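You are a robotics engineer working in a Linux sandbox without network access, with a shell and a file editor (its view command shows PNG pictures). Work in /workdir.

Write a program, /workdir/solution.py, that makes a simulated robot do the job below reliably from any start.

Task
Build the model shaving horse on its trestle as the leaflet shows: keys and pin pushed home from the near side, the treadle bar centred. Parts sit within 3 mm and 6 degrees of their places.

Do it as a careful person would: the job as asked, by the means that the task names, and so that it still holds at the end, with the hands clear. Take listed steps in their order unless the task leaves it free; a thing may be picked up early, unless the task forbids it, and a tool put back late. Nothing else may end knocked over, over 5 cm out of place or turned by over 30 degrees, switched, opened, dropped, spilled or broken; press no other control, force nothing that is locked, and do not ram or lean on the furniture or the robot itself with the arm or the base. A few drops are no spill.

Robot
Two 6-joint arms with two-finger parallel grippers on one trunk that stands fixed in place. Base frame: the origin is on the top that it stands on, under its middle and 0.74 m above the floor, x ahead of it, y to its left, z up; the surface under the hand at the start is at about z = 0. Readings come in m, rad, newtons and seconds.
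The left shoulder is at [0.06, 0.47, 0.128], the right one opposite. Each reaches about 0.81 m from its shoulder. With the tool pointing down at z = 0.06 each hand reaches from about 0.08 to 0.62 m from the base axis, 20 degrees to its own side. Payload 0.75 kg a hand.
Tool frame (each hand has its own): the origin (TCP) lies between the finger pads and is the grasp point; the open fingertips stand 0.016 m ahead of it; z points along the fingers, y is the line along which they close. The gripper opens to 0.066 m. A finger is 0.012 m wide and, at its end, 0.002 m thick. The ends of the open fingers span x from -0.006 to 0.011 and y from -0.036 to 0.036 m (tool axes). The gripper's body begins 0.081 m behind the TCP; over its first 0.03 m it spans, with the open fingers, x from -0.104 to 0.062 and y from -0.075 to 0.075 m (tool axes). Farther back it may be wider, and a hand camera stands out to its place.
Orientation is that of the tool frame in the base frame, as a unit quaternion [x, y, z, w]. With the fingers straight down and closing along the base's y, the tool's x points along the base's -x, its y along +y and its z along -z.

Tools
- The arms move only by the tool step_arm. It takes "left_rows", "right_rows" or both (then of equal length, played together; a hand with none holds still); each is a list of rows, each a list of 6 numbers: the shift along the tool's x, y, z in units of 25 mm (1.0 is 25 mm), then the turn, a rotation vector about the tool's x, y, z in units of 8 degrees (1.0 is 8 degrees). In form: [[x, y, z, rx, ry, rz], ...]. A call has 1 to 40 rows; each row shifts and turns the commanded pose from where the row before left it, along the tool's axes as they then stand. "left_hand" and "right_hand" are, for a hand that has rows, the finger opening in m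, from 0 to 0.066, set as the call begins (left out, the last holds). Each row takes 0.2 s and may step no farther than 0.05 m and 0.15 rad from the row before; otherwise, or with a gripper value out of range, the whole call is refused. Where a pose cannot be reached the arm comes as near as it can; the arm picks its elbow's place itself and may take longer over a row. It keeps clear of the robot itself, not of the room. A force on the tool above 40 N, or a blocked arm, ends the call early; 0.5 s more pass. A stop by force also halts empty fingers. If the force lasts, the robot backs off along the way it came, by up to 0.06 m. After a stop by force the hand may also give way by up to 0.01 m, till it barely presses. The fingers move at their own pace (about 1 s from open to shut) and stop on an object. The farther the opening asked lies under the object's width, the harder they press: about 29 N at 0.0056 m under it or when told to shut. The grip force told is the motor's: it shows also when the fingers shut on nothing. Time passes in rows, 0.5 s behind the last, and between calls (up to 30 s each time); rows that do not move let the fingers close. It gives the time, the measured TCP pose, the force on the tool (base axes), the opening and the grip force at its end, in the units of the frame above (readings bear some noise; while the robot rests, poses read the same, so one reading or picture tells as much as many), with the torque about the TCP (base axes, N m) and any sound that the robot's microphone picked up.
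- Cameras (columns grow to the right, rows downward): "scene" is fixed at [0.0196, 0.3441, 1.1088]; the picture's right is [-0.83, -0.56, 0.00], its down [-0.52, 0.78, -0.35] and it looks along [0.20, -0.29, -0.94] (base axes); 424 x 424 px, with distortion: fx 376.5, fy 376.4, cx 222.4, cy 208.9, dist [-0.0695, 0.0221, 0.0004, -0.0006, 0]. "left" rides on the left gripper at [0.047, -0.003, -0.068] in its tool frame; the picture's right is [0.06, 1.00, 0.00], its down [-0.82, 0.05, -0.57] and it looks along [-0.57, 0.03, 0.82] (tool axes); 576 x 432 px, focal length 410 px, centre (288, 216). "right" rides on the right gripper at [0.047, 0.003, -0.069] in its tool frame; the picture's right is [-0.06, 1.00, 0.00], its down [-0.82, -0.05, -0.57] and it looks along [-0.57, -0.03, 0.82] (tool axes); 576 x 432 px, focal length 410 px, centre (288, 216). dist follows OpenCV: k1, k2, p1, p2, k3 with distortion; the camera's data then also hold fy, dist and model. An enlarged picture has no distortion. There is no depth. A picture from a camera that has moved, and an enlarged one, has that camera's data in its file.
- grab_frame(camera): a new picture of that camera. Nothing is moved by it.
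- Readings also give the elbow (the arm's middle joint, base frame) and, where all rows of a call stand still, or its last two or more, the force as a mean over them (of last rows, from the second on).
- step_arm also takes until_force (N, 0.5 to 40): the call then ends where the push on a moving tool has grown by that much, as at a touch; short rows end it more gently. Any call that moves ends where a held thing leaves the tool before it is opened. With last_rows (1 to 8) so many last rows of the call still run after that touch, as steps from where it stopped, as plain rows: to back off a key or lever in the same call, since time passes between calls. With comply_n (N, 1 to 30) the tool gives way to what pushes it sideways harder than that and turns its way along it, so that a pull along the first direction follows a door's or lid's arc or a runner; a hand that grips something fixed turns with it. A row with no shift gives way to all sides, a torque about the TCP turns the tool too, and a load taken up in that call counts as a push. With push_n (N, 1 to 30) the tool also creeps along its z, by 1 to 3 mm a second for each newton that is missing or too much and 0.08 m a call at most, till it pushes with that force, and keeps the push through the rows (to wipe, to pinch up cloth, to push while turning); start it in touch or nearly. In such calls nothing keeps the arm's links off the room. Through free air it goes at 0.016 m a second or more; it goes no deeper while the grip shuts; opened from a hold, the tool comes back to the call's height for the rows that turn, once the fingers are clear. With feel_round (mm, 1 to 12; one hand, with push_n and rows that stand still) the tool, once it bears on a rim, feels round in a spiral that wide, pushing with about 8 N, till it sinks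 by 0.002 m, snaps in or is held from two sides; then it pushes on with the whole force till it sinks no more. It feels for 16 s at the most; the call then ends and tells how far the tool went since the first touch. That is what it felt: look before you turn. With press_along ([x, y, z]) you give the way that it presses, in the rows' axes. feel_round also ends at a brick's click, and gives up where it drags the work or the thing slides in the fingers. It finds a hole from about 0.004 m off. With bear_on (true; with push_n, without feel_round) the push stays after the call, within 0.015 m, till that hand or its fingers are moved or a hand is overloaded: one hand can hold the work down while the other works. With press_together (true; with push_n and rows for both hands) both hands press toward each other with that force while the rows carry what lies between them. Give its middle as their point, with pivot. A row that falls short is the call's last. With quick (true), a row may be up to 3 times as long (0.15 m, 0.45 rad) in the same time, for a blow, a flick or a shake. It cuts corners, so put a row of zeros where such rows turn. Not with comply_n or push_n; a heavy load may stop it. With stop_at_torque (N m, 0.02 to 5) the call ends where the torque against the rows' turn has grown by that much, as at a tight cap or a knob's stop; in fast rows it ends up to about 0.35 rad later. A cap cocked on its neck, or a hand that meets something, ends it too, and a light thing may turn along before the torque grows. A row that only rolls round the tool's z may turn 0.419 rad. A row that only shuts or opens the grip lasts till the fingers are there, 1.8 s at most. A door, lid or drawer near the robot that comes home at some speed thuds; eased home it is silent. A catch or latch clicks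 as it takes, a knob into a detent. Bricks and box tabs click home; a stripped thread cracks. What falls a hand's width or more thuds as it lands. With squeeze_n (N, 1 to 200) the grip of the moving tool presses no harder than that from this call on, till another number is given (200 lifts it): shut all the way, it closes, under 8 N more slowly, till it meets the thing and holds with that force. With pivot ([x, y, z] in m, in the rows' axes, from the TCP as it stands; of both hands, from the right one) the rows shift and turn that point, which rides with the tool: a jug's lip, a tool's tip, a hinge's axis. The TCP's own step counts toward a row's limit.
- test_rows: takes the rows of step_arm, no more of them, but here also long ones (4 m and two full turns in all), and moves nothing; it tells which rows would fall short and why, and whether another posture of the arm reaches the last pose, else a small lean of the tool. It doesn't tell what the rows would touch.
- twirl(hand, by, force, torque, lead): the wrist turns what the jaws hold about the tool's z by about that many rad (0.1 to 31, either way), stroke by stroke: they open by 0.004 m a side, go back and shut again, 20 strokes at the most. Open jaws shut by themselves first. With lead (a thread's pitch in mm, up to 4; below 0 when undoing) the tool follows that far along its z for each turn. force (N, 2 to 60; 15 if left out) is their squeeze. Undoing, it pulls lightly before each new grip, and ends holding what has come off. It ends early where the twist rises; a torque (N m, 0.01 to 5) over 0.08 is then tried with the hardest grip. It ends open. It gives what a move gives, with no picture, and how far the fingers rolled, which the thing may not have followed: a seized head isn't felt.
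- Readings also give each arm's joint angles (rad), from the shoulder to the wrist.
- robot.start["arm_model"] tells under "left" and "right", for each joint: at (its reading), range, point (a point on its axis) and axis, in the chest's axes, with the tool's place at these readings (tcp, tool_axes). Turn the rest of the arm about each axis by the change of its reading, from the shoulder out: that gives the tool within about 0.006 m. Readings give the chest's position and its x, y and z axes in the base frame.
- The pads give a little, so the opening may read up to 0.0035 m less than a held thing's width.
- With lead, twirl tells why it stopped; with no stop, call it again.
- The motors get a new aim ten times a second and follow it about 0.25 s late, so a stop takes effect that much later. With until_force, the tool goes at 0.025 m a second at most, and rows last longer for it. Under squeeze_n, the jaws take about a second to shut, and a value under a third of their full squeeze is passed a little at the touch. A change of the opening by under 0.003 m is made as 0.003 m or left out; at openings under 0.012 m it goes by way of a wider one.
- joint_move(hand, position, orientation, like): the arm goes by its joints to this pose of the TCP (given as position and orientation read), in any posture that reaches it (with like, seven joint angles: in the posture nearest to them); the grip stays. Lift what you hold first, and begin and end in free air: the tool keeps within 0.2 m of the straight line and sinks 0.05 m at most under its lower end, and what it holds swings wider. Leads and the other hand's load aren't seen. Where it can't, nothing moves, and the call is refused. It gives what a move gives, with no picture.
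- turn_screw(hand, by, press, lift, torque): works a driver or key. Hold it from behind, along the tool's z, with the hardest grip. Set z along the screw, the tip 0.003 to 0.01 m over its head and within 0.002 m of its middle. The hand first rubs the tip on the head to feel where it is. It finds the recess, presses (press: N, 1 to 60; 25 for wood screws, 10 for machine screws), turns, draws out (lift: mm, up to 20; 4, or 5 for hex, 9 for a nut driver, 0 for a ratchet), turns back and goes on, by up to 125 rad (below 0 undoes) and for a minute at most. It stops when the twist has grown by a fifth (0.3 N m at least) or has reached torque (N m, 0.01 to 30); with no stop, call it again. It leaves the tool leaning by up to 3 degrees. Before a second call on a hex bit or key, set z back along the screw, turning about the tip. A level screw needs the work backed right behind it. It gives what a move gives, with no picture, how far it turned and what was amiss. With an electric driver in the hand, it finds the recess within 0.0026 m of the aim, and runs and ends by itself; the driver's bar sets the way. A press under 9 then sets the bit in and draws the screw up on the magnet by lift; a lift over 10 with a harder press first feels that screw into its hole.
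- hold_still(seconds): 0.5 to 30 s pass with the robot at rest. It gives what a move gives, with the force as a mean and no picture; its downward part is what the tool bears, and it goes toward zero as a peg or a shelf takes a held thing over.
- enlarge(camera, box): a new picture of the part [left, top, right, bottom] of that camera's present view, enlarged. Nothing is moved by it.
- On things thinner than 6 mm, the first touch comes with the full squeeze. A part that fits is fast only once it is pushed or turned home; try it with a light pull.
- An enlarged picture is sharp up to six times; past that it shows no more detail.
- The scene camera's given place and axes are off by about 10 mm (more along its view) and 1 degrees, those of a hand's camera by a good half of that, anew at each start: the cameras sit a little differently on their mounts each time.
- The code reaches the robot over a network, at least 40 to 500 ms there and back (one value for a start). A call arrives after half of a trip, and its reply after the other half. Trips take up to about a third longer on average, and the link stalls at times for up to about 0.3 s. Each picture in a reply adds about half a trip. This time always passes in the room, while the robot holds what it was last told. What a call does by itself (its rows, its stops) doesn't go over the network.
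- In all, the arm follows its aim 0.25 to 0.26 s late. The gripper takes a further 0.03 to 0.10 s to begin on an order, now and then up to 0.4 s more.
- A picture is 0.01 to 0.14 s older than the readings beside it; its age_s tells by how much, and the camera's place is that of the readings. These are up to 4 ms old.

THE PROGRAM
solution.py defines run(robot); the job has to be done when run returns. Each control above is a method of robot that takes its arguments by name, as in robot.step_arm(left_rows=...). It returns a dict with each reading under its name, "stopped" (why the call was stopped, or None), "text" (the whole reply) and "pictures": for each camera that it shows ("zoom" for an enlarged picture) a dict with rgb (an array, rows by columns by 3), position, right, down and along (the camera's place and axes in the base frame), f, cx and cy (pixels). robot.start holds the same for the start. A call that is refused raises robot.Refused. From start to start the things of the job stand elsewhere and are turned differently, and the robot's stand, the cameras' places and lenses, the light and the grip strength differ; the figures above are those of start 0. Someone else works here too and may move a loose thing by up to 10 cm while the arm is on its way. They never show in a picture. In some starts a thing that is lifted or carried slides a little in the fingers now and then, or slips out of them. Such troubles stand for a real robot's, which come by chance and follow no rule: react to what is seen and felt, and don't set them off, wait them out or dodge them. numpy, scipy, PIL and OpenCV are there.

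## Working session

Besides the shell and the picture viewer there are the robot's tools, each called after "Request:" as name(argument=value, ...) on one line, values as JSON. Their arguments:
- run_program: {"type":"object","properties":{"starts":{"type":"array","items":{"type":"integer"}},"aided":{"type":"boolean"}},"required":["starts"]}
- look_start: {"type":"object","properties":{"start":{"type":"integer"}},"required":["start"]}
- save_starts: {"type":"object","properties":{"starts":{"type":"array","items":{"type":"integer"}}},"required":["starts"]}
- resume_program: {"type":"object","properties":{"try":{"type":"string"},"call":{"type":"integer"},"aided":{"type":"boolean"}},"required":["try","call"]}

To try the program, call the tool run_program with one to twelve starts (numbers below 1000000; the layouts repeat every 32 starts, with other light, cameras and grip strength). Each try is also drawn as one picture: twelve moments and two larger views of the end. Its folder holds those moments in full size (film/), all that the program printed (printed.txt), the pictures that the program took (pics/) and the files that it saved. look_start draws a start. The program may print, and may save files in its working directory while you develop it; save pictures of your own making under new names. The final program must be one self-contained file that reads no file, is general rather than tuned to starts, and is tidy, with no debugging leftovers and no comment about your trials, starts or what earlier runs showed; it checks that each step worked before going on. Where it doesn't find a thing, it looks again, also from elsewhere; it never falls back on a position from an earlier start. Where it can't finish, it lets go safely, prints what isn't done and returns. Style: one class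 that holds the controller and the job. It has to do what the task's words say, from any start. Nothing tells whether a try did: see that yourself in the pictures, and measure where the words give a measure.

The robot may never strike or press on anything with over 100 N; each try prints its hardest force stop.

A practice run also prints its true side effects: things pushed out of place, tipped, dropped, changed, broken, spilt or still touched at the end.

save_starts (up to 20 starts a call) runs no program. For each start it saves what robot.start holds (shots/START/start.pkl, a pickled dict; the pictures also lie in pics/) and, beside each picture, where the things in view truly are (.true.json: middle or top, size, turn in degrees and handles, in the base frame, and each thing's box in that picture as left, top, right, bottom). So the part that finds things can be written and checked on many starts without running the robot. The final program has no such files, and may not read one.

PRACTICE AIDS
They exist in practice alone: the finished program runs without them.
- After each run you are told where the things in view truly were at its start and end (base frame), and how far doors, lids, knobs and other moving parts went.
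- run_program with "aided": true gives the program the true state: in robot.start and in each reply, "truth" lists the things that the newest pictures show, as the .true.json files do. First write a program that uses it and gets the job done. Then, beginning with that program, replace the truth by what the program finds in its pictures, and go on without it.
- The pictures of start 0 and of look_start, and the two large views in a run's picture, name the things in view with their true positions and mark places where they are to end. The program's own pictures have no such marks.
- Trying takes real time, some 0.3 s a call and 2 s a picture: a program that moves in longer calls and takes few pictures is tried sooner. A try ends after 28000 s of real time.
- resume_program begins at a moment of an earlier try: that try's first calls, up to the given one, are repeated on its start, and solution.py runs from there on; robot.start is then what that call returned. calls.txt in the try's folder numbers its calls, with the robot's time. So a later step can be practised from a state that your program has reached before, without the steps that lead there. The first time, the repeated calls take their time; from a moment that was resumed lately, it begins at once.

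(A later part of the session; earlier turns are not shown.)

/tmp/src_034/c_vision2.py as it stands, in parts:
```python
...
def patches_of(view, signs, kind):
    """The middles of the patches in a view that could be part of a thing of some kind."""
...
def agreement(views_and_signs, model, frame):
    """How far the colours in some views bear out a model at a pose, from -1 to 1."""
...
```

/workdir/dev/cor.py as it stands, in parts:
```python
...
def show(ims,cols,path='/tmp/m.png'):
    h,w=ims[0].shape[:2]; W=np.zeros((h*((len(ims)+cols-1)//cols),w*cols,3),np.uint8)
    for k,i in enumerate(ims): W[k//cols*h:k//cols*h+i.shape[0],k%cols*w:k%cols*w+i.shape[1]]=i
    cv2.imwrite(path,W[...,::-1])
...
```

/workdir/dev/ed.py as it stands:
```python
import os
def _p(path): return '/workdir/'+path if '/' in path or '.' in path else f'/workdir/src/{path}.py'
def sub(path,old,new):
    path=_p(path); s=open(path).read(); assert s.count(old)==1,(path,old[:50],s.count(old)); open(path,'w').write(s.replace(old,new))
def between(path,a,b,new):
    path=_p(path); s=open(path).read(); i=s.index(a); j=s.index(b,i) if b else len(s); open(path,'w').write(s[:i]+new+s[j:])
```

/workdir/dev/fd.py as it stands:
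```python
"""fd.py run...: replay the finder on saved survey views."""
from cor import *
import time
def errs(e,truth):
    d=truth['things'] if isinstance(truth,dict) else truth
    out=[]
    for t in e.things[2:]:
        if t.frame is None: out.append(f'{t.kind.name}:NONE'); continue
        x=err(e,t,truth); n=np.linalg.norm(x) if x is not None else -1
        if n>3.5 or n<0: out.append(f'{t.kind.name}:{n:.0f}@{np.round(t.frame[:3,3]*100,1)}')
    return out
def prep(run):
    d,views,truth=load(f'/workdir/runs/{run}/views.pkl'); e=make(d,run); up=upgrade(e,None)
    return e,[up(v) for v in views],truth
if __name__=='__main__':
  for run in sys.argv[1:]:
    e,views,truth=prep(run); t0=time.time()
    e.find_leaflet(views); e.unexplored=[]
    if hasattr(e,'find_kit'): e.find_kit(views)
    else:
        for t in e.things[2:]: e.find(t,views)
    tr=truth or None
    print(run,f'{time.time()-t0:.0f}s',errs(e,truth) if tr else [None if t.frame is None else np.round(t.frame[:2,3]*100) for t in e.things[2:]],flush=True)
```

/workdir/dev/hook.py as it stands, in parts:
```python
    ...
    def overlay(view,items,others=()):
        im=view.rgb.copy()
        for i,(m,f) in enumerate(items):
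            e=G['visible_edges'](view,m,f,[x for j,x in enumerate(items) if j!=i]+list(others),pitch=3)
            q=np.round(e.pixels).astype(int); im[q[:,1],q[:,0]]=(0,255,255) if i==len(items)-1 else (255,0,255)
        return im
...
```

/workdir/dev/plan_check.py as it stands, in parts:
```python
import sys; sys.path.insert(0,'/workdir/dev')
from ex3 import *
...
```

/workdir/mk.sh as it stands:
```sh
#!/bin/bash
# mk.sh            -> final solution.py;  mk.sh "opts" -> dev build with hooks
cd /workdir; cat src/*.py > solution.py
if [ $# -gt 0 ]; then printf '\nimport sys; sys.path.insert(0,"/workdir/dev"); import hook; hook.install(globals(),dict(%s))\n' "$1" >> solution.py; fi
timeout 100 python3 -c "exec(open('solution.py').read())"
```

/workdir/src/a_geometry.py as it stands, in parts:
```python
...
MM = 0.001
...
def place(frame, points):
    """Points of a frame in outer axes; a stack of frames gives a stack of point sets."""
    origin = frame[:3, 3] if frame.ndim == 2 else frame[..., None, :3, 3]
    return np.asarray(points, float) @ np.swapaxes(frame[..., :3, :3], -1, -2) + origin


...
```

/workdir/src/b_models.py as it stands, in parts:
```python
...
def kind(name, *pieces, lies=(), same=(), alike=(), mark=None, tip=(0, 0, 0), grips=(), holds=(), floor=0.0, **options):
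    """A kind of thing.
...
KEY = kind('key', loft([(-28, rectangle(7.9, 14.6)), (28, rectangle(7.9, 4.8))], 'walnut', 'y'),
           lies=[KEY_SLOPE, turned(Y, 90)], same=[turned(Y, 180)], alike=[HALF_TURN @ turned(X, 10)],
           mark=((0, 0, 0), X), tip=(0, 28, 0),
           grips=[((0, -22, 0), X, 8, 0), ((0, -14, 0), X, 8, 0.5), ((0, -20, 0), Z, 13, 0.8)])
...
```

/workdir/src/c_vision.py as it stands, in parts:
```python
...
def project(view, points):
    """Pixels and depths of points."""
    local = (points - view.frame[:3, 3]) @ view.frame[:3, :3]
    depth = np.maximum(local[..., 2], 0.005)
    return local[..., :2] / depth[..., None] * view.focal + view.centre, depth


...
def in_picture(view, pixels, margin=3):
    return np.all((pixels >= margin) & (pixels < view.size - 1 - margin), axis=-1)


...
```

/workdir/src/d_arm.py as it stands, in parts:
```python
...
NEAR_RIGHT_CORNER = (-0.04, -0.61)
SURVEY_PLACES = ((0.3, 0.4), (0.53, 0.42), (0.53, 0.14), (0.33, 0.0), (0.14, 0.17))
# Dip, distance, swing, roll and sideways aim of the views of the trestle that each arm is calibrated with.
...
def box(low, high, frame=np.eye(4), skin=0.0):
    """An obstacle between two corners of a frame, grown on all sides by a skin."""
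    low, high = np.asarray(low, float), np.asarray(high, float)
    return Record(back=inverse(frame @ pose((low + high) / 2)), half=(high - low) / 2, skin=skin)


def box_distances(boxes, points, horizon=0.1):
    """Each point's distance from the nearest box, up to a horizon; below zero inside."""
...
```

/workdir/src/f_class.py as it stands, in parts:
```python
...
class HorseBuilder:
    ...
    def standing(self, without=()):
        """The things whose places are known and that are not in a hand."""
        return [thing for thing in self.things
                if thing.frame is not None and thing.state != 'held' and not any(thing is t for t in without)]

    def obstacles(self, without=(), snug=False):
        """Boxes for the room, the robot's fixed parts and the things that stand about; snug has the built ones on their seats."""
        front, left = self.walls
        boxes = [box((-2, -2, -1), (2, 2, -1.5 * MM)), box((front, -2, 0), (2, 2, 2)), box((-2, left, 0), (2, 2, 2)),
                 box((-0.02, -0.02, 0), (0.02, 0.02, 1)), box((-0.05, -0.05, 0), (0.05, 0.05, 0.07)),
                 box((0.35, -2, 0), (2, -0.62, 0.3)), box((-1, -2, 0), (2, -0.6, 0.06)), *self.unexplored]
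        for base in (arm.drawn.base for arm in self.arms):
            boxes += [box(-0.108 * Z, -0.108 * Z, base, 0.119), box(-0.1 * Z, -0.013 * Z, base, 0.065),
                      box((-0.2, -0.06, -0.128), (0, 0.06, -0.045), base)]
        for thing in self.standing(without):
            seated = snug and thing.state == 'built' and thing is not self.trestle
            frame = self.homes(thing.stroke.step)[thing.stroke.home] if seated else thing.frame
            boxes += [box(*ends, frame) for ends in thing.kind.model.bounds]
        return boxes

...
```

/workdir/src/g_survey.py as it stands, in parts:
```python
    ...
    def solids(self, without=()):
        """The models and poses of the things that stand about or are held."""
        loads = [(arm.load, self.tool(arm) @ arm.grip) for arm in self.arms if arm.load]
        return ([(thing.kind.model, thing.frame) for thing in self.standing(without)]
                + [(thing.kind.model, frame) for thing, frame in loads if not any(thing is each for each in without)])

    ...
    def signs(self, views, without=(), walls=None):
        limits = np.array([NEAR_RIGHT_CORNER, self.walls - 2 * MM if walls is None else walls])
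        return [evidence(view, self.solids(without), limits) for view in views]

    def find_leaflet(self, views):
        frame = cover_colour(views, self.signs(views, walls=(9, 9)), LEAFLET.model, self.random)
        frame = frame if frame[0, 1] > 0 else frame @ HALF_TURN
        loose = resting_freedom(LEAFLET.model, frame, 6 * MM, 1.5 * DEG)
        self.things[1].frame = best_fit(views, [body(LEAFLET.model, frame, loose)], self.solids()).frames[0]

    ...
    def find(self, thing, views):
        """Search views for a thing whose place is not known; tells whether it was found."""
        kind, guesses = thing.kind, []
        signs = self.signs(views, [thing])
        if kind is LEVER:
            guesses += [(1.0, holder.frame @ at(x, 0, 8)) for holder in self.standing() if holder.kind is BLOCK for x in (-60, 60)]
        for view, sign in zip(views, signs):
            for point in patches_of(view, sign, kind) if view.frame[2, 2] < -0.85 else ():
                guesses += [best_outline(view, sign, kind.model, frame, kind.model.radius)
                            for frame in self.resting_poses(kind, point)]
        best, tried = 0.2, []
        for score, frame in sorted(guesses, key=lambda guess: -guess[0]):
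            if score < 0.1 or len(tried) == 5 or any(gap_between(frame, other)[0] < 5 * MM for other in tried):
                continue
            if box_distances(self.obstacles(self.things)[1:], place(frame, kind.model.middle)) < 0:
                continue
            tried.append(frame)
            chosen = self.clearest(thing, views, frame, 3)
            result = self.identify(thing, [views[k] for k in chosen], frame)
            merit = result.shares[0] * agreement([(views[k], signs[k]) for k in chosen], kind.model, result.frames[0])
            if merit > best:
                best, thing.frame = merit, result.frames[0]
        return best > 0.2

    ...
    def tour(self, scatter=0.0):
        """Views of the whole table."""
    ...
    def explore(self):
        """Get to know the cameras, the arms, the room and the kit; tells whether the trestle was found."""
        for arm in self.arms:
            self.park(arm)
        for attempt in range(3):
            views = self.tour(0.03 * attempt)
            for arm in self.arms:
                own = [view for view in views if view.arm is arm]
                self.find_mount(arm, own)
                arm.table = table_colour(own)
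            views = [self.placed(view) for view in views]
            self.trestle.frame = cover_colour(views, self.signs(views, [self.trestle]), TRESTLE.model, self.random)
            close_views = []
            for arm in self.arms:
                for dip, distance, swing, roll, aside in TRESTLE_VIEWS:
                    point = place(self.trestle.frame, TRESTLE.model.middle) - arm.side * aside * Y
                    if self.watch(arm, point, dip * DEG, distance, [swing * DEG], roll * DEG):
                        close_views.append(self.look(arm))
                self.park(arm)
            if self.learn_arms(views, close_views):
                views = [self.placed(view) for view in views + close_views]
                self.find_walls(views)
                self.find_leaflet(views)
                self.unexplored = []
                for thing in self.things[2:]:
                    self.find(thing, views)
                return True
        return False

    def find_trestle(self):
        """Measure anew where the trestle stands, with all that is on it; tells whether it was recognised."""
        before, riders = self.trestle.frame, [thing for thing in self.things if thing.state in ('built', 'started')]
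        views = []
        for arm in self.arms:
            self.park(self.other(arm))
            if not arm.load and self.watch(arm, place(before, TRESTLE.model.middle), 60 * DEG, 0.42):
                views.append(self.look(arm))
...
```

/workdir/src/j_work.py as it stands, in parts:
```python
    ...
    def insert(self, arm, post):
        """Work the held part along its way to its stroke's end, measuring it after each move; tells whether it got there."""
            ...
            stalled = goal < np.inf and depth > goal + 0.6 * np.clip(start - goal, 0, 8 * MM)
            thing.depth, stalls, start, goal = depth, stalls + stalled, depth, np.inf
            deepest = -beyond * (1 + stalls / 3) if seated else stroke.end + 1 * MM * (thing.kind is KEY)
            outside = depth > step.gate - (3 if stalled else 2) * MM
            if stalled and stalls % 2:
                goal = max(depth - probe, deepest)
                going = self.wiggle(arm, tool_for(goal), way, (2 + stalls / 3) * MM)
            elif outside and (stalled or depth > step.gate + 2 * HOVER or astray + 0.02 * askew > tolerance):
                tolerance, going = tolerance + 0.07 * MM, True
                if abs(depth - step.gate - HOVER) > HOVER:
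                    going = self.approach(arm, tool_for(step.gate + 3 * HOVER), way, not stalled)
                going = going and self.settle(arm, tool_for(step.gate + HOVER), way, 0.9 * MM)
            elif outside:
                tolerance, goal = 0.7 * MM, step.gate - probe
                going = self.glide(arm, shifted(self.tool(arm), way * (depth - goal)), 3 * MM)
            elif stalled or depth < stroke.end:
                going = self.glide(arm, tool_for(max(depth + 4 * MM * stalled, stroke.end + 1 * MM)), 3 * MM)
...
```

```bash
cd /workdir/dev; grep -h " find " ../runs/034_start101/log.txt | head -16 | cut -c1-100; cat > /tmp/t2.py <<'E'
import sys; sys.path.insert(0,'/workdir/dev')
from fd import *
e,views,truth=prep('034_start101')
e.find_leaflet(views); e.unexplored=[]
for t in e.things[2:5]: e.find(t,views)
d=truth['things'] if isinstance(truth,dict) else truth
for x in d: print(x['name'],np.round(x['centre'],3),x.get('yaw'))
t=e.things[5]
idn=e.identify
def ident(thing,vs,frame):
    r=idn(thing,vs,frame); signs=e.signs(vs,[thing])
    print(frame[:3,3],r.frames[0][:3,3],r.shares,agreement(list(zip(vs,signs)),thing.kind.model,r.frames[0]))
    ims.extend([overlay(v,[(thing.kind.model,r.frames[0])],e.solids([thing])) for v in vs[:3]]); return r
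ims=[]; e.identify=ident; e.find(t,views); show(ims[:6],3)
print(e.things[3].frame)
E
timeout 300 python3 /tmp/t2.py
```

```text
[82 131s]  - find True bridge:loose@[28.2 33.2  0.2] (8s)
[82 135s]  - find True slotted block:loose@[36.  36.7 -0.1] 
[82 138s]  - find True pin rest:loose@[ 28.5 -35.5   0.2] 
[82 140s]  - find False lever:loose 
[82 147s]  - find True seat:loose@[ 42.2 -44.    0. ] (7s)
[82 153s]  - find True head:loose@[ 16.5 -20.7   0. ] 
[82 154s]  - find True pad:loose@[ 6.5 19.2  0. ] 
[82 166s]  - find True riser:loose@[54.9  5.9 -0. ] (11s)
[82 175s]  - find True riser:loose@[49.4 25.  -0. ] (9s)
[82 180s]  - find True treadle bar:loose@[ 28.5 -31.2   1.5] 
[82 189s]  - find True pin:loose@[ 28.2 -26.9   1.7] (9s)
[82 194s]  - find True key:loose@[ 21.  -42.1   0.5] 
[82 197s]  - find True key:loose@[ 41.1 -30.5   0.5] 
[82 199s]  - find True key:loose@[ 12.7 -30.1   0.4] 
model trestle [ 0.32 -0.01  0.06] -90.0
cherry riser [0.55 0.06 0.04] -26.0
cherry riser [0.5  0.25 0.04] 174.0
slotted bridge [0.29 0.33 0.01] -90.0
maple lever [0.36 0.3  0.1 ] -93.0
walnut horse head [ 0.16 -0.21  0.01] 74.0
brass pivot pin [ 0.28 -0.27  0.02] -90.0
walnut treadle bar [ 0.28 -0.31  0.02] -90.0
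tapered walnut key [ 0.13 -0.3   0.01] 113.0
tapered walnut key [ 0.41 -0.31  0.01] 78.0
tapered walnut key [ 0.21 -0.42  0.01] 177.0
cherry seat board [ 0.42 -0.44  0.01] 23.0
green leather seat pad [0.07 0.19 0.01] -84.0
slotted block [0.36 0.36 0.01] -93.0
pin rest [ 0.28 -0.35  0.01] -90.0
leaflet [ 0.58 -0.2   0.13] -90.0
[0.36 0.43 0.01] [0.37 0.42 0.01] [0.25] -0.9208442
[0.36 0.31 0.01] [0.36 0.31 0.01] [0.75] -0.05729906
[[-0.04  1.   -0.    0.36]
 [-1.   -0.04  0.    0.37]
 [ 0.    0.    1.   -0.  ]
 [ 0.    0.    0.    1.  ]]
```

View /tmp/m.png

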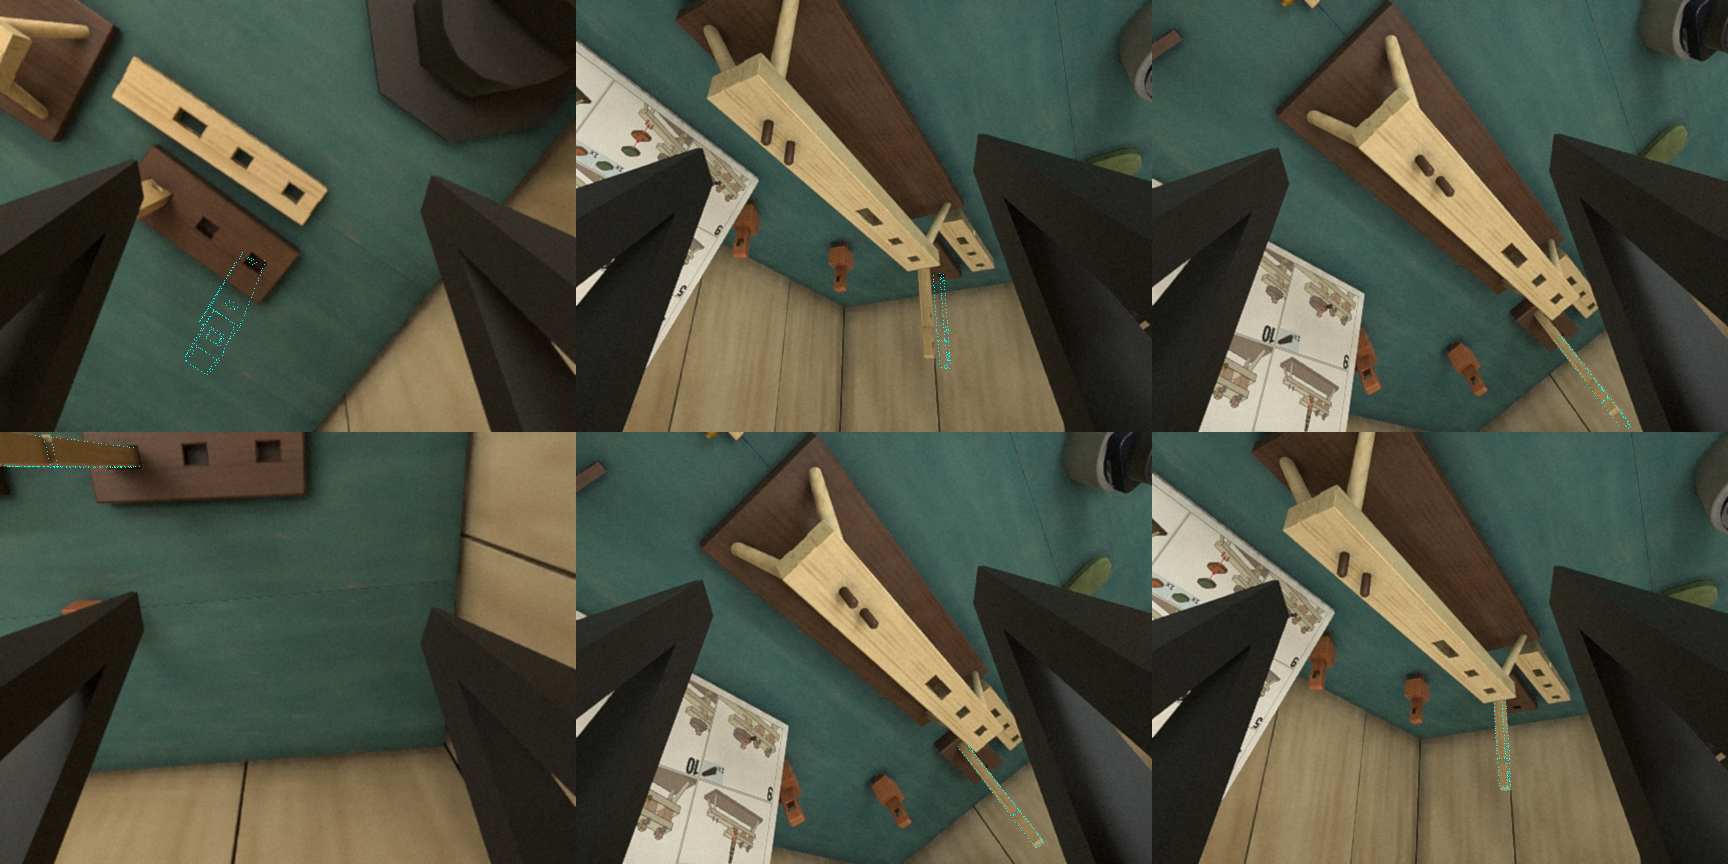

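```bash
cd /workdir/dev; cat > /tmp/t2.py <<'E'
import sys; sys.path.insert(0,'/workdir/dev')
from fd import *
ims=[]
for run in ('034_start98','033_start97'):
    e,views,truth=prep(run)
    e.find_leaflet(views); e.unexplored=[]
    for t in e.things[2:-1]: e.find(t,views)
    d=truth['things'] if isinstance(truth,dict) else truth
    keys=[np.array(x['centre']) for x in d if 'key' in x['name']]
    miss=[k for k in keys if min(np.linalg.norm(t.frame[:3,3]-k) for t in e.things[-3:-1])>0.01][0]
    print(run,miss)
    signs=e.signs(views,[e.things[-1]])
    n=0
    for v,s in zip(views,signs):
        p,z=project(v,miss)
        if in_picture(v,p,20) and n<6:
            n+=1
            x,y=p.astype(int); pad=lambda im:np.pad(im,((50,50),(50,50),(0,0)))[y:y+100,x:x+100]
            a=pad(v.rgb); b=pad(np.uint8(np.dstack([s['walnut'][...,0],s['walnut'][...,1],0*s['walnut'][...,1]])*255))
            ims.append(cv2.resize(np.vstack([a,b]),None,fx=2.5,fy=2.5)); print(v.frame[2,2].round(2),v.arm.name,[np.linalg.norm(q-miss).round(3) for q in patches_of(v,s,KEY) if np.linalg.norm(q-miss)<0.05])
    while len(ims)%6: ims.append(ims[0]*0)
show(ims,6)
E
timeout 400 python3 /tmp/t2.py
```

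```text
034_start98 [ 0.16 -0.29  0.01]
-0.96 right []
-0.72 left []
-0.51 left [np.float64(0.014)]
033_start97 [ 0.23 -0.29  0.01]
-0.97 right [np.float64(0.012)]
-0.97 right []
-0.77 left [np.float64(0.017)]
```

View /tmp/m.png

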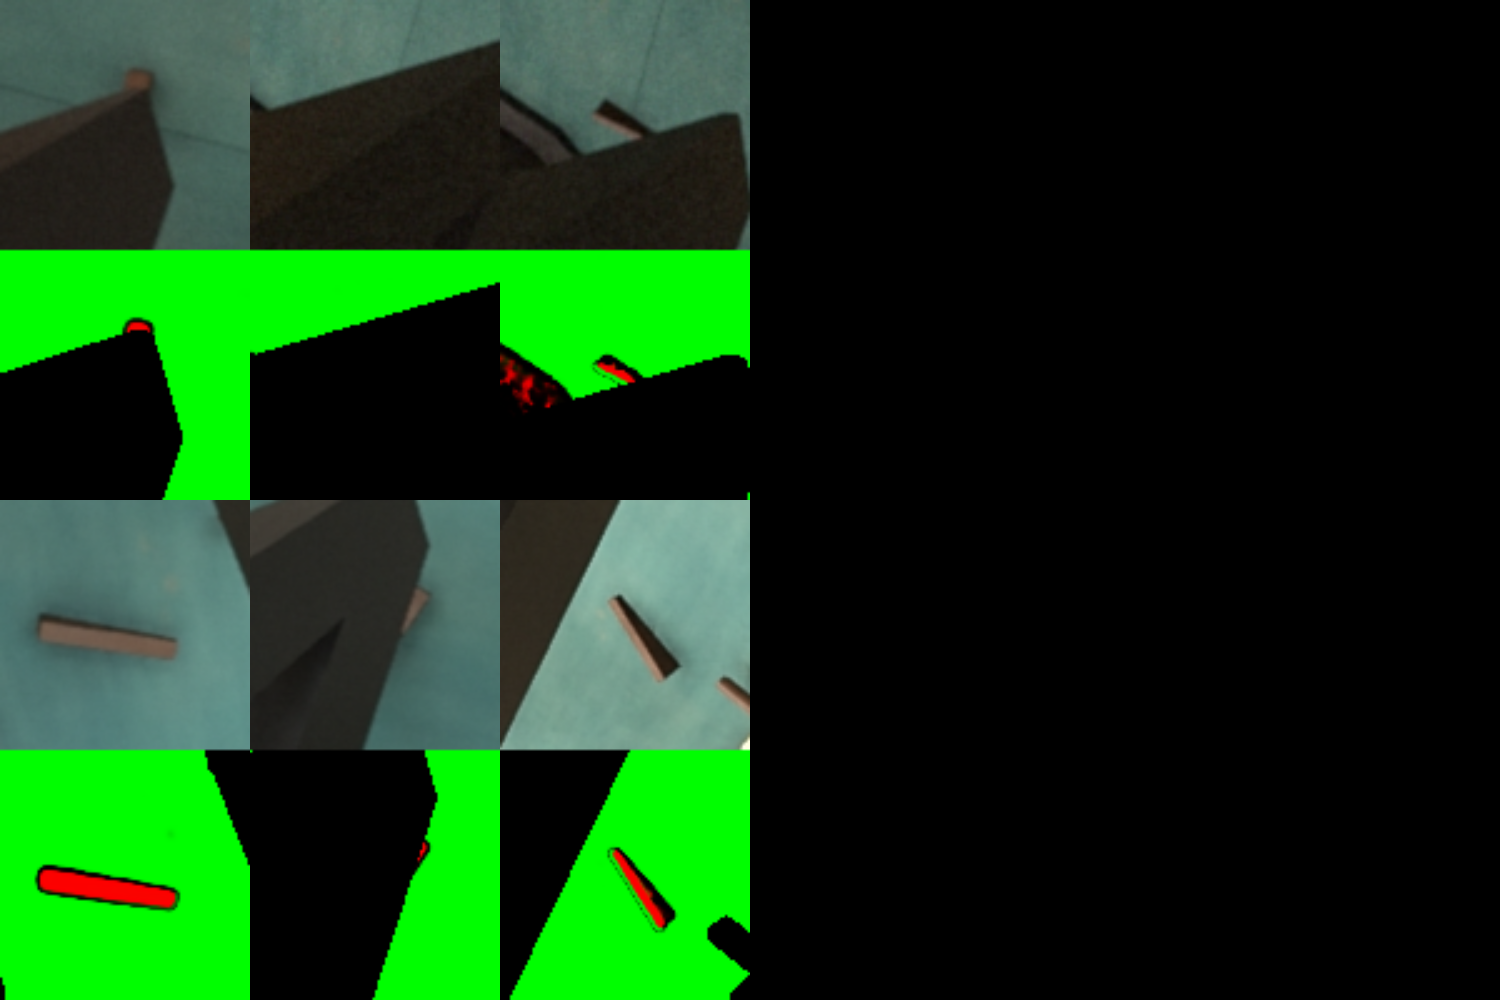

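```bash
cd /workdir/dev; cat > /tmp/t2.py <<'E'
import sys; sys.path.insert(0,'/workdir/dev')
from fd import *
ims=[]
for run in ('033_start97',):
    e,views,truth=prep(run)
    e.find_leaflet(views); e.unexplored=[]
    for t in e.things[2:-3]: e.find(t,views)
    d=truth['things'] if isinstance(truth,dict) else truth
    print([x['centre'] for x in d if 'key' in x['name']])
    idn=e.identify
    def ident(thing,vs,frame):
        r=idn(thing,vs,frame); signs=e.signs(vs,[thing])
        print(frame[:3,3],r.frames[0][:3,3],r.shares,agreement(list(zip(vs,signs)),thing.kind.model,r.frames[0])); return r
    e.identify=ident
    for t in e.things[-3:]: print(e.find(t,views))
    print([(t.kind.name,t.frame[:3,3]) for t in e.things if t.frame is not None])
E
timeout 400 python3 /tmp/t2.py
```

```text
[[0.227, -0.292, 0.005], [0.441, -0.473, 0.005], [0.149, -0.342, 0.005]]
[ 0.45 -0.47  0.  ] [ 0.45 -0.47  0.  ] [0.9] 0.7270725
[ 0.16 -0.34  0.  ] [ 0.16 -0.34  0.  ] [0.94] 0.68291646
[ 0.24 -0.29  0.  ] [ 0.24 -0.29  0.01] [0.73] 0.23154074
True
[ 0.16 -0.34  0.  ] [ 0.16 -0.34  0.  ] [0.94] 0.68291646
[ 0.24 -0.29  0.  ] [ 0.24 -0.29  0.01] [0.73] 0.23154074
True
[ 0.24 -0.29  0.  ] [ 0.24 -0.29  0.01] [0.73] 0.23154074
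False
[('trestle', array([0.36, 0.04, 0.  ])), ('leaflet', array([ 0.64, -0.1 ,  0.  ])), ('bridge', array([0.29, 0.47, 0.  ])), ('slotted block', array([ 0.39,  0.41, -0.  ])), ('pin rest', array([ 0.35, -0.3 , -0.  ])), ('lever', array([0.4 , 0.35, 0.01])), ('seat', array([ 0.46, -0.39,  0.  ])), ('head', array([ 0.47, -0.24,  0.  ])), ('pad', array([ 0.1 ,  0.29, -0.  ])), ('riser', array([ 0.59,  0.32, -0.  ])), ('riser', array([ 0.63,  0.4 , -0.  ])), ('treadle bar', array([ 0.35, -0.26,  0.02])), ('pin', array([ 0.35, -0.22,  0.02])), ('key', array([ 0.45, -0.47,  0.  ])), ('key', array([ 0.16, -0.34,  0.  ]))]
```

```bash
cd /workdir; python3 - <<'E'
import sys; sys.path.insert(0,'/workdir/dev')
from ed import *
sub('g_survey',"""            merit = result.shares[0] * agreement([(views[k], signs[k]) for k in chosen], kind.model, result.frames[0])
""","""            merit = result.shares[0] * (score + agreement([(views[k], signs[k]) for k in chosen], kind.model, result.frames[0])) / 2
""")
sub('g_survey',"""                self.find_leaflet(views)
                self.unexplored = []
                for thing in self.things[2:]:
                    self.find(thing, views)
                return True
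        return False
""","""                self.find_leaflet(views)
                self.find_kit(views)
                return True
        return False

    def find_kit(self, views):
        \"\"\"Find the parts and their holders in views, and in some more if any are missed.\"\"\"
        if not all([self.find(thing, views) for thing in self.things[2:]]):
            views = views + self.tour(0.05)
            for thing in self.things[2:]:
                if thing.frame is None:
                    self.find(thing, views)
        self.unexplored = []
""")
sub('g_survey',"""            if box_distances(self.obstacles(self.things)[1:], place(frame, kind.model.middle)) < 0:
""","""            if box_distances(self.fixtures(), place(frame, kind.model.middle)) < 0:
""")
between('f_class',"    def obstacles(self","        for thing in self.standing(without):\n            seated",'''    def fixtures(self):
        """Boxes for what stands fast on the table: the walls, the camera's mast, a carton and the arms' bases."""
        front, left = self.walls
        boxes = [box((front, -2, 0), (2, 2, 2)), box((-2, left, 0), (2, 2, 2)),
                 box((-0.02, -0.02, 0), (0.02, 0.02, 1)), box((-0.05, -0.05, 0), (0.05, 0.05, 0.07)),
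                 box((0.35, -2, 0), (2, -0.62, 0.3)), box((-1, -2, 0), (2, -0.6, 0.06))]
        for base in (arm.drawn.base for arm in self.arms):
            boxes += [box(-0.108 * Z, -0.108 * Z, base, 0.119), box(-0.1 * Z, -0.013 * Z, base, 0.065),
                      box((-0.2, -0.06, -0.128), (0, 0.06, -0.045), base)]
        return boxes

    def obstacles(self, without=(), snug=False):
        """Boxes for the table, the fixtures and the things that stand about; snug has the built ones on their seats."""
        boxes = [box((-2, -2, -1), (2, 2, -1.5 * MM)), *self.fixtures(), *self.unexplored]
''')
sub('d_arm',"(0.33, 0.0), (0.14, 0.17))","(0.33, 0.0), (0.14, 0.15), (0.22, 0.27))")
sub('dev/fd.py',"    if hasattr(e,'find_kit'): e.find_kit(views)\n    else:\n        for t in e.things[2:]: e.find(t,views)","    for t in e.things[2:]: e.find(t,views)")
sub('j_work',"tolerance, going = tolerance + 0.07 * MM, True","tolerance, going = tolerance + 0.12 * MM, True")
E
cd dev; (timeout 550 python3 fd.py 034_start96 034_start98 033_start97 031_start3 & timeout 550 python3 fd.py 034_start101 034_start104 033_start96 033_start98; wait)
```

```text
034_start101 34s []
034_start96 44s []
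034_start104 35s ['bridge:4@[35.9 40.   0.1]', 'slotted block:4@[51.6 30.6 -0.1]', 'riser:5@[55.7 45.3 -0.1]', 'key:4@[ 36.4 -43.    0.5]']
034_start98 39s ['key:NONE']
033_start96 47s []
033_start97 34s []
033_start98 40s ['pin:7@[ 35.  -21.2   0.9]', 'key:NONE']Traceback (most recent call last):
  File "/workdir/dev/fd.py", line 17, in <module>
    e,views,truth=prep(run); t0=time.time()
                  ~~~~^^^^^
  File "/workdir/dev/fd.py", line 13, in prep
    d,views,truth=load(f'/workdir/runs/{run}/views.pkl'); e=make(d,run); up=upgrade(e,None)
    ^^^^^^^^^^^^^
ValueError: too many values to unpack (expected 3)
```

```bash
cd /workdir
rm -f /tmp/stop /tmp/kill; cp -r src /tmp/src_035; ./mk.sh "cor=1,tmax=3000,fails=4"
```

```text
(no output)
```

Request:
run_program(starts=[133,102,103,106], aided=true)

```text
start 133: the program ran to its end; ended at 2492 s after 1376 calls; force stops 0; side effects: none; picture: runs/035_start133/film.png
truly, at the start (base frame, m): model trestle middle [0.317, -0.015, 0.064], turned -90.0 degrees; cherry riser middle [0.549, 0.055, 0.045], turned -26.0 degrees; cherry riser middle [0.497, 0.246, 0.045], turned 174.0 degrees; slotted bridge middle [0.287, 0.33, 0.01], turned -90.0 degrees; maple lever middle [0.362, 0.304, 0.105], turned -93.0 degrees; walnut horse head middle [0.165, -0.207, 0.011], turned 74.0 degrees; brass pivot pin middle [0.279, -0.271, 0.016], turned -90.0 degrees; walnut treadle bar middle [0.282, -0.313, 0.016], turned -90.0 degrees; tapered walnut key middle [0.126, -0.301, 0.005], turned 113.0 degrees; tapered walnut key middle [0.41, -0.306, 0.005], turned 78.0 degrees; tapered walnut key middle [0.207, -0.421, 0.005], turned 177.0 degrees; cherry seat board middle [0.419,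 -0.441, 0.007], turned 23.0 degrees; green leather seat pad middle [0.069, 0.192, 0.008], turned -84.0 degrees; pin rest middle [0.282, -0.355, 0.007], turned -90.0 degrees; leaflet middle [0.585, -0.201, 0.133], turned -90.0 degrees; slotted block middle [0.365, 0.364, 0.012], turned -93.0 degrees
truly, at the end (base frame, m): model trestle middle [0.318, -0.015, 0.064], turned -90.0 degrees; cherry riser middle [0.317, 0.079, 0.136], turned -90.0 degrees; cherry riser middle [0.318, 0.14, 0.137], turned -91.0 degrees; slotted bridge middle [0.317, 0.054, 0.147], turned -91.0 degrees; maple lever middle [0.317, 0.018, 0.116], turned -90.0 degrees; walnut horse head middle [0.315, 0.006, 0.179], turned -90.0 degrees; brass pivot pin middle [0.312, 0.019, 0.146], turned -90.0 degrees; walnut treadle bar middle [0.32, 0.017, 0.044], turned 90.0 degrees; tapered walnut key middle [0.315, 0.139, 0.163], turned -90.0 degrees; tapered walnut key middle [0.317, 0.079, 0.162], turned -91.0 degrees; tapered walnut key middle [0.207, -0.421, 0.005], turned 177.0 degrees; cherry seat board middle [0.419, -0.441, 0.007], turned 23.0 degrees; green leather seat pad middle [0.069, 0.192, 0.008], turned -84.0 degrees; slotted block middle [0.364, 0.364, 0.012], turned -93.0 degrees; pin rest middle [0.282, -0.356, 0.007], turned -90.0 degrees; leaflet middle [0.585, -0.201, 0.133], turned -90.0 degrees
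truly, parts that move: tan card box inner wall turns from 90 (shut) to 0 (open) degrees: -0 at the start, -0 to -0 on the way, -0 at the end; tan card box wall top turns from 90 (shut) to 0 (open) degrees: -0 at the start, -0 to -0 on the way, -0 at the end; tan card box left front ear turns from 90 (shut) to 0 (open) degrees: -0 at the start, -0 to -0 on the way, -0 at the end

start 102: the program ran to its end; ended at 1154 s after 611 calls; force stops 5, the hardest at 56 N; side effects: none; picture: runs/035_start102/film.png
truly, at the start (base frame, m): model trestle middle [0.402, 0.037, 0.064], turned -90.0 degrees; cherry riser middle [0.64, 0.337, 0.045], turned -1.0 degrees; cherry riser middle [0.253, 0.144, 0.045], turned -135.0 degrees; slotted bridge middle [0.282, 0.439, 0.01], turned -53.0 degrees; maple lever middle [0.433, 0.324, 0.105], turned -93.0 degrees; walnut horse head middle [0.257, -0.155, 0.011], turned -164.0 degrees; brass pivot pin middle [0.32, -0.231, 0.016], turned -86.0 degrees; walnut treadle bar middle [0.327, -0.272, 0.016], turned -86.0 degrees; tapered walnut key middle [0.162, -0.313, 0.005], turned 90.0 degrees; tapered walnut key middle [0.445, -0.23, 0.005], turned -22.0 degrees; tapered walnut key middle [0.399, -0.444, 0.005], turned -126.0 degrees; cherry seat board middle [0.484, -0.418, 0.007], turned -12.0 degrees; green leather seat pad middle [0.147, 0.164, 0.008], turned 162.0 degrees; pin rest middle [0.33, -0.314, 0.007], turned -86.0 degrees; leaflet middle [0.647, -0.104, 0.133], turned -90.0 degrees; slotted block middle [0.436, 0.384, 0.012], turned -93.0 degrees
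truly, at the end (base frame, m): model trestle middle [0.402, 0.037, 0.064], turned -90.0 degrees; cherry riser middle [0.401, 0.13, 0.137], turned -90.0 degrees; cherry riser middle [0.401, 0.19, 0.137], turned -89.0 degrees; slotted bridge middle [0.401, 0.105, 0.146], turned -90.0 degrees; maple lever middle [0.433, 0.324, 0.105], turned -93.0 degrees; walnut horse head middle [0.257, -0.155, 0.011], turned -164.0 degrees; brass pivot pin middle [0.32, -0.231, 0.016], turned -86.0 degrees; walnut treadle bar middle [0.327, -0.272, 0.016], turned -86.0 degrees; tapered walnut key middle [0.162, -0.313, 0.005], turned 90.0 degrees; tapered walnut key middle [0.445, -0.23, 0.005], turned -22.0 degrees; tapered walnut key middle [0.399, -0.444, 0.005], turned -126.0 degrees; cherry seat board middle [0.484, -0.418, 0.007], turned -12.0 degrees; green leather seat pad middle [0.147, 0.164, 0.008], turned 162.0 degrees; slotted block middle [0.436, 0.384, 0.012], turned -93.0 degrees; pin rest middle [0.33, -0.314, 0.007], turned -86.0 degrees; leaflet middle [0.647, -0.104, 0.133], turned -90.0 degrees
truly, parts that move: tan card box left front ear turns from 90 (shut) to 0 (open) degrees: -0 at the start, -0 to -0 on the way, -0 at the end; tan card box inner wall turns from 90 (shut) to 0 (open) degrees: -0 at the start, -0 to -0 on the way, -0 at the end; tan card box wall top turns from 90 (shut) to 0 (open) degrees: -0 at the start, -0 to -0 on the way, -0 at the end

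start 103: the program ran to its end; ended at 3632 s after 1927 calls; force stops 0; side effects: none; picture: runs/035_start103/film.png
truly, at the start (base frame, m): model trestle middle [0.339, 0.032, 0.064], turned -90.0 degrees; cherry riser middle [0.439, 0.451, 0.045], turned -46.0 degrees; cherry riser middle [0.489, 0.012, 0.045], turned -74.0 degrees; slotted bridge middle [0.316, 0.408, 0.01], turned -97.0 degrees; maple lever middle [0.543, 0.266, 0.105], turned -101.0 degrees; walnut horse head middle [0.462, -0.451, 0.011], turned -105.0 degrees; brass pivot pin middle [0.23, -0.218, 0.016], turned -78.0 degrees; walnut treadle bar middle [0.242, -0.259, 0.016], turned -78.0 degrees; tapered walnut key middle [0.251, -0.3, 0.017], turned -78.0 degrees; tapered walnut key middle [0.209, -0.441, 0.005], turned 57.0 degrees; cherry seat board middle [0.42, -0.274, 0.007], turned 25.0 degrees; green leather seat pad middle [0.192, 0.13, 0.008], turned 37.0 degrees; pin rest middle [0.251, -0.3, 0.007], turned -78.0 degrees; leaflet middle [0.635, -0.111, 0.133], turned -89.0 degrees; slotted block middle [0.555, 0.325, 0.012], turned -101.0 degrees
truly, at the end (base frame, m): model trestle middle [0.351, 0.035, 0.064], turned -93.0 degrees; cherry riser middle [0.358, 0.189, 0.137], turned -93.0 degrees; cherry riser middle [0.355, 0.129, 0.136], turned -93.0 degrees; slotted bridge middle [0.354, 0.104, 0.147], turned -93.0 degrees; maple lever middle [0.352, 0.069, 0.116], turned -93.0 degrees; walnut horse head middle [0.352, 0.055, 0.178], turned -92.0 degrees; brass pivot pin middle [0.347, 0.069, 0.146], turned -92.0 degrees; walnut treadle bar middle [0.353, 0.071, 0.044], turned 87.0 degrees; tapered walnut key middle [0.358, 0.188,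 0.163], turned -92.0 degrees; tapered walnut key middle [0.353, 0.067, 0.194], turned -93.0 degrees; tapered walnut key middle [0.354, 0.128, 0.162], turned -92.0 degrees; cherry seat board middle [0.345, -0.095, 0.114], turned 89.0 degrees; green leather seat pad middle [0.345, -0.095, 0.129], turned -91.0 degrees; pin rest middle [0.251, -0.302, 0.007], turned -78.0 degrees; slotted block middle [0.554, 0.325, 0.012], turned -101.0 degrees; paint carton middle [0.319, -0.655, 0.01], turned -86.0 degrees
truly, parts that move: tan card box left front ear turns from 90 (shut) to 0 (open) degrees: -0 at the start, -0 to -0 on the way, -0 at the end; tan card box inner wall turns from 90 (shut) to 0 (open) degrees: -0 at the start, -0 to -0 on the way, -0 at the end; tan card box wall top turns from 90 (shut) to 0 (open) degrees: -0 at the start, -0 to -0 on the way, -0 at the end
The shaving horse is built.

start 106: the program ran to its end; ended at 1945 s after 987 calls; force stops 0; side effects: none; picture: runs/035_start106/film.png
truly, at the start (base frame, m): model trestle middle [0.357, 0.039, 0.064], turned -92.0 degrees; cherry riser middle [0.664, 0.357, 0.045], turned -21.0 degrees; cherry riser middle [0.509, 0.271, 0.045], turned -62.0 degrees; slotted bridge middle [0.314, 0.387, 0.01], turned -81.0 degrees; maple lever middle [0.446, 0.349, 0.105], turned -96.0 degrees; walnut horse head middle [0.462, -0.267, 0.011], turned 126.0 degrees; brass pivot pin middle [0.336, -0.235, 0.016], turned -93.0 degrees; walnut treadle bar middle [0.337, -0.277, 0.016], turned -93.0 degrees; tapered walnut key middle [0.144, -0.304, 0.005], turned 134.0 degrees; tapered walnut key middle [0.222, -0.477, 0.005], turned 59.0 degrees; cherry seat board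 middle [0.441, -0.39, 0.007], turned 88.0 degrees; green leather seat pad middle [0.179, 0.368, 0.008], turned 12.0 degrees; leaflet middle [0.636, -0.184, 0.133], turned -94.0 degrees; pin rest middle [0.335, -0.319, 0.007], turned -93.0 degrees; slotted block middle [0.452, 0.408, 0.012], turned -96.0 degrees
truly, at the end (base frame, m): model trestle middle [0.376, 0.064, 0.064], turned -101.0 degrees; cherry riser middle [0.395, 0.155, 0.137], turned -101.0 degrees; cherry riser middle [0.406, 0.214, 0.137], turned -101.0 degrees; slotted bridge middle [0.389, 0.13, 0.146], turned -101.0 degrees; maple lever middle [0.207, 0.248, 0.016], turned -173.0 degrees; walnut horse head middle [0.462, -0.267, 0.011], turned 126.0 degrees; brass pivot pin middle [0.336, -0.235, 0.016], turned -93.0 degrees; walnut treadle bar middle [0.337, -0.277, 0.016], turned -93.0 degrees; tapered walnut key middle [0.218, 0.309, 0.004], turned 37.0 degrees; tapered walnut key middle [0.24, 0.232, 0.004], turned -115.0 degrees; cherry seat board middle [0.441, -0.39, 0.007], turned 88.0 degrees; green leather seat pad middle [0.179, 0.368, 0.008], turned 12.0 degrees; slotted block middle [0.452, 0.408, 0.012], turned -96.0 degrees; pin rest middle [0.334, -0.319, 0.007], turned -93.0 degrees
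truly, parts that move: tan card box left front ear turns from 90 (shut) to 0 (open) degrees: -0 at the start, -0 to -0 on the way, -0 at the end; tan card box inner wall turns from 90 (shut) to 0 (open) degrees: -0 at the start, -0 to -0 on the way, -0 at the end; tan card box wall top turns from 90 (shut) to 0 (open) degrees: -0 at the start, -0 to -0 on the way, -0 at the end
```

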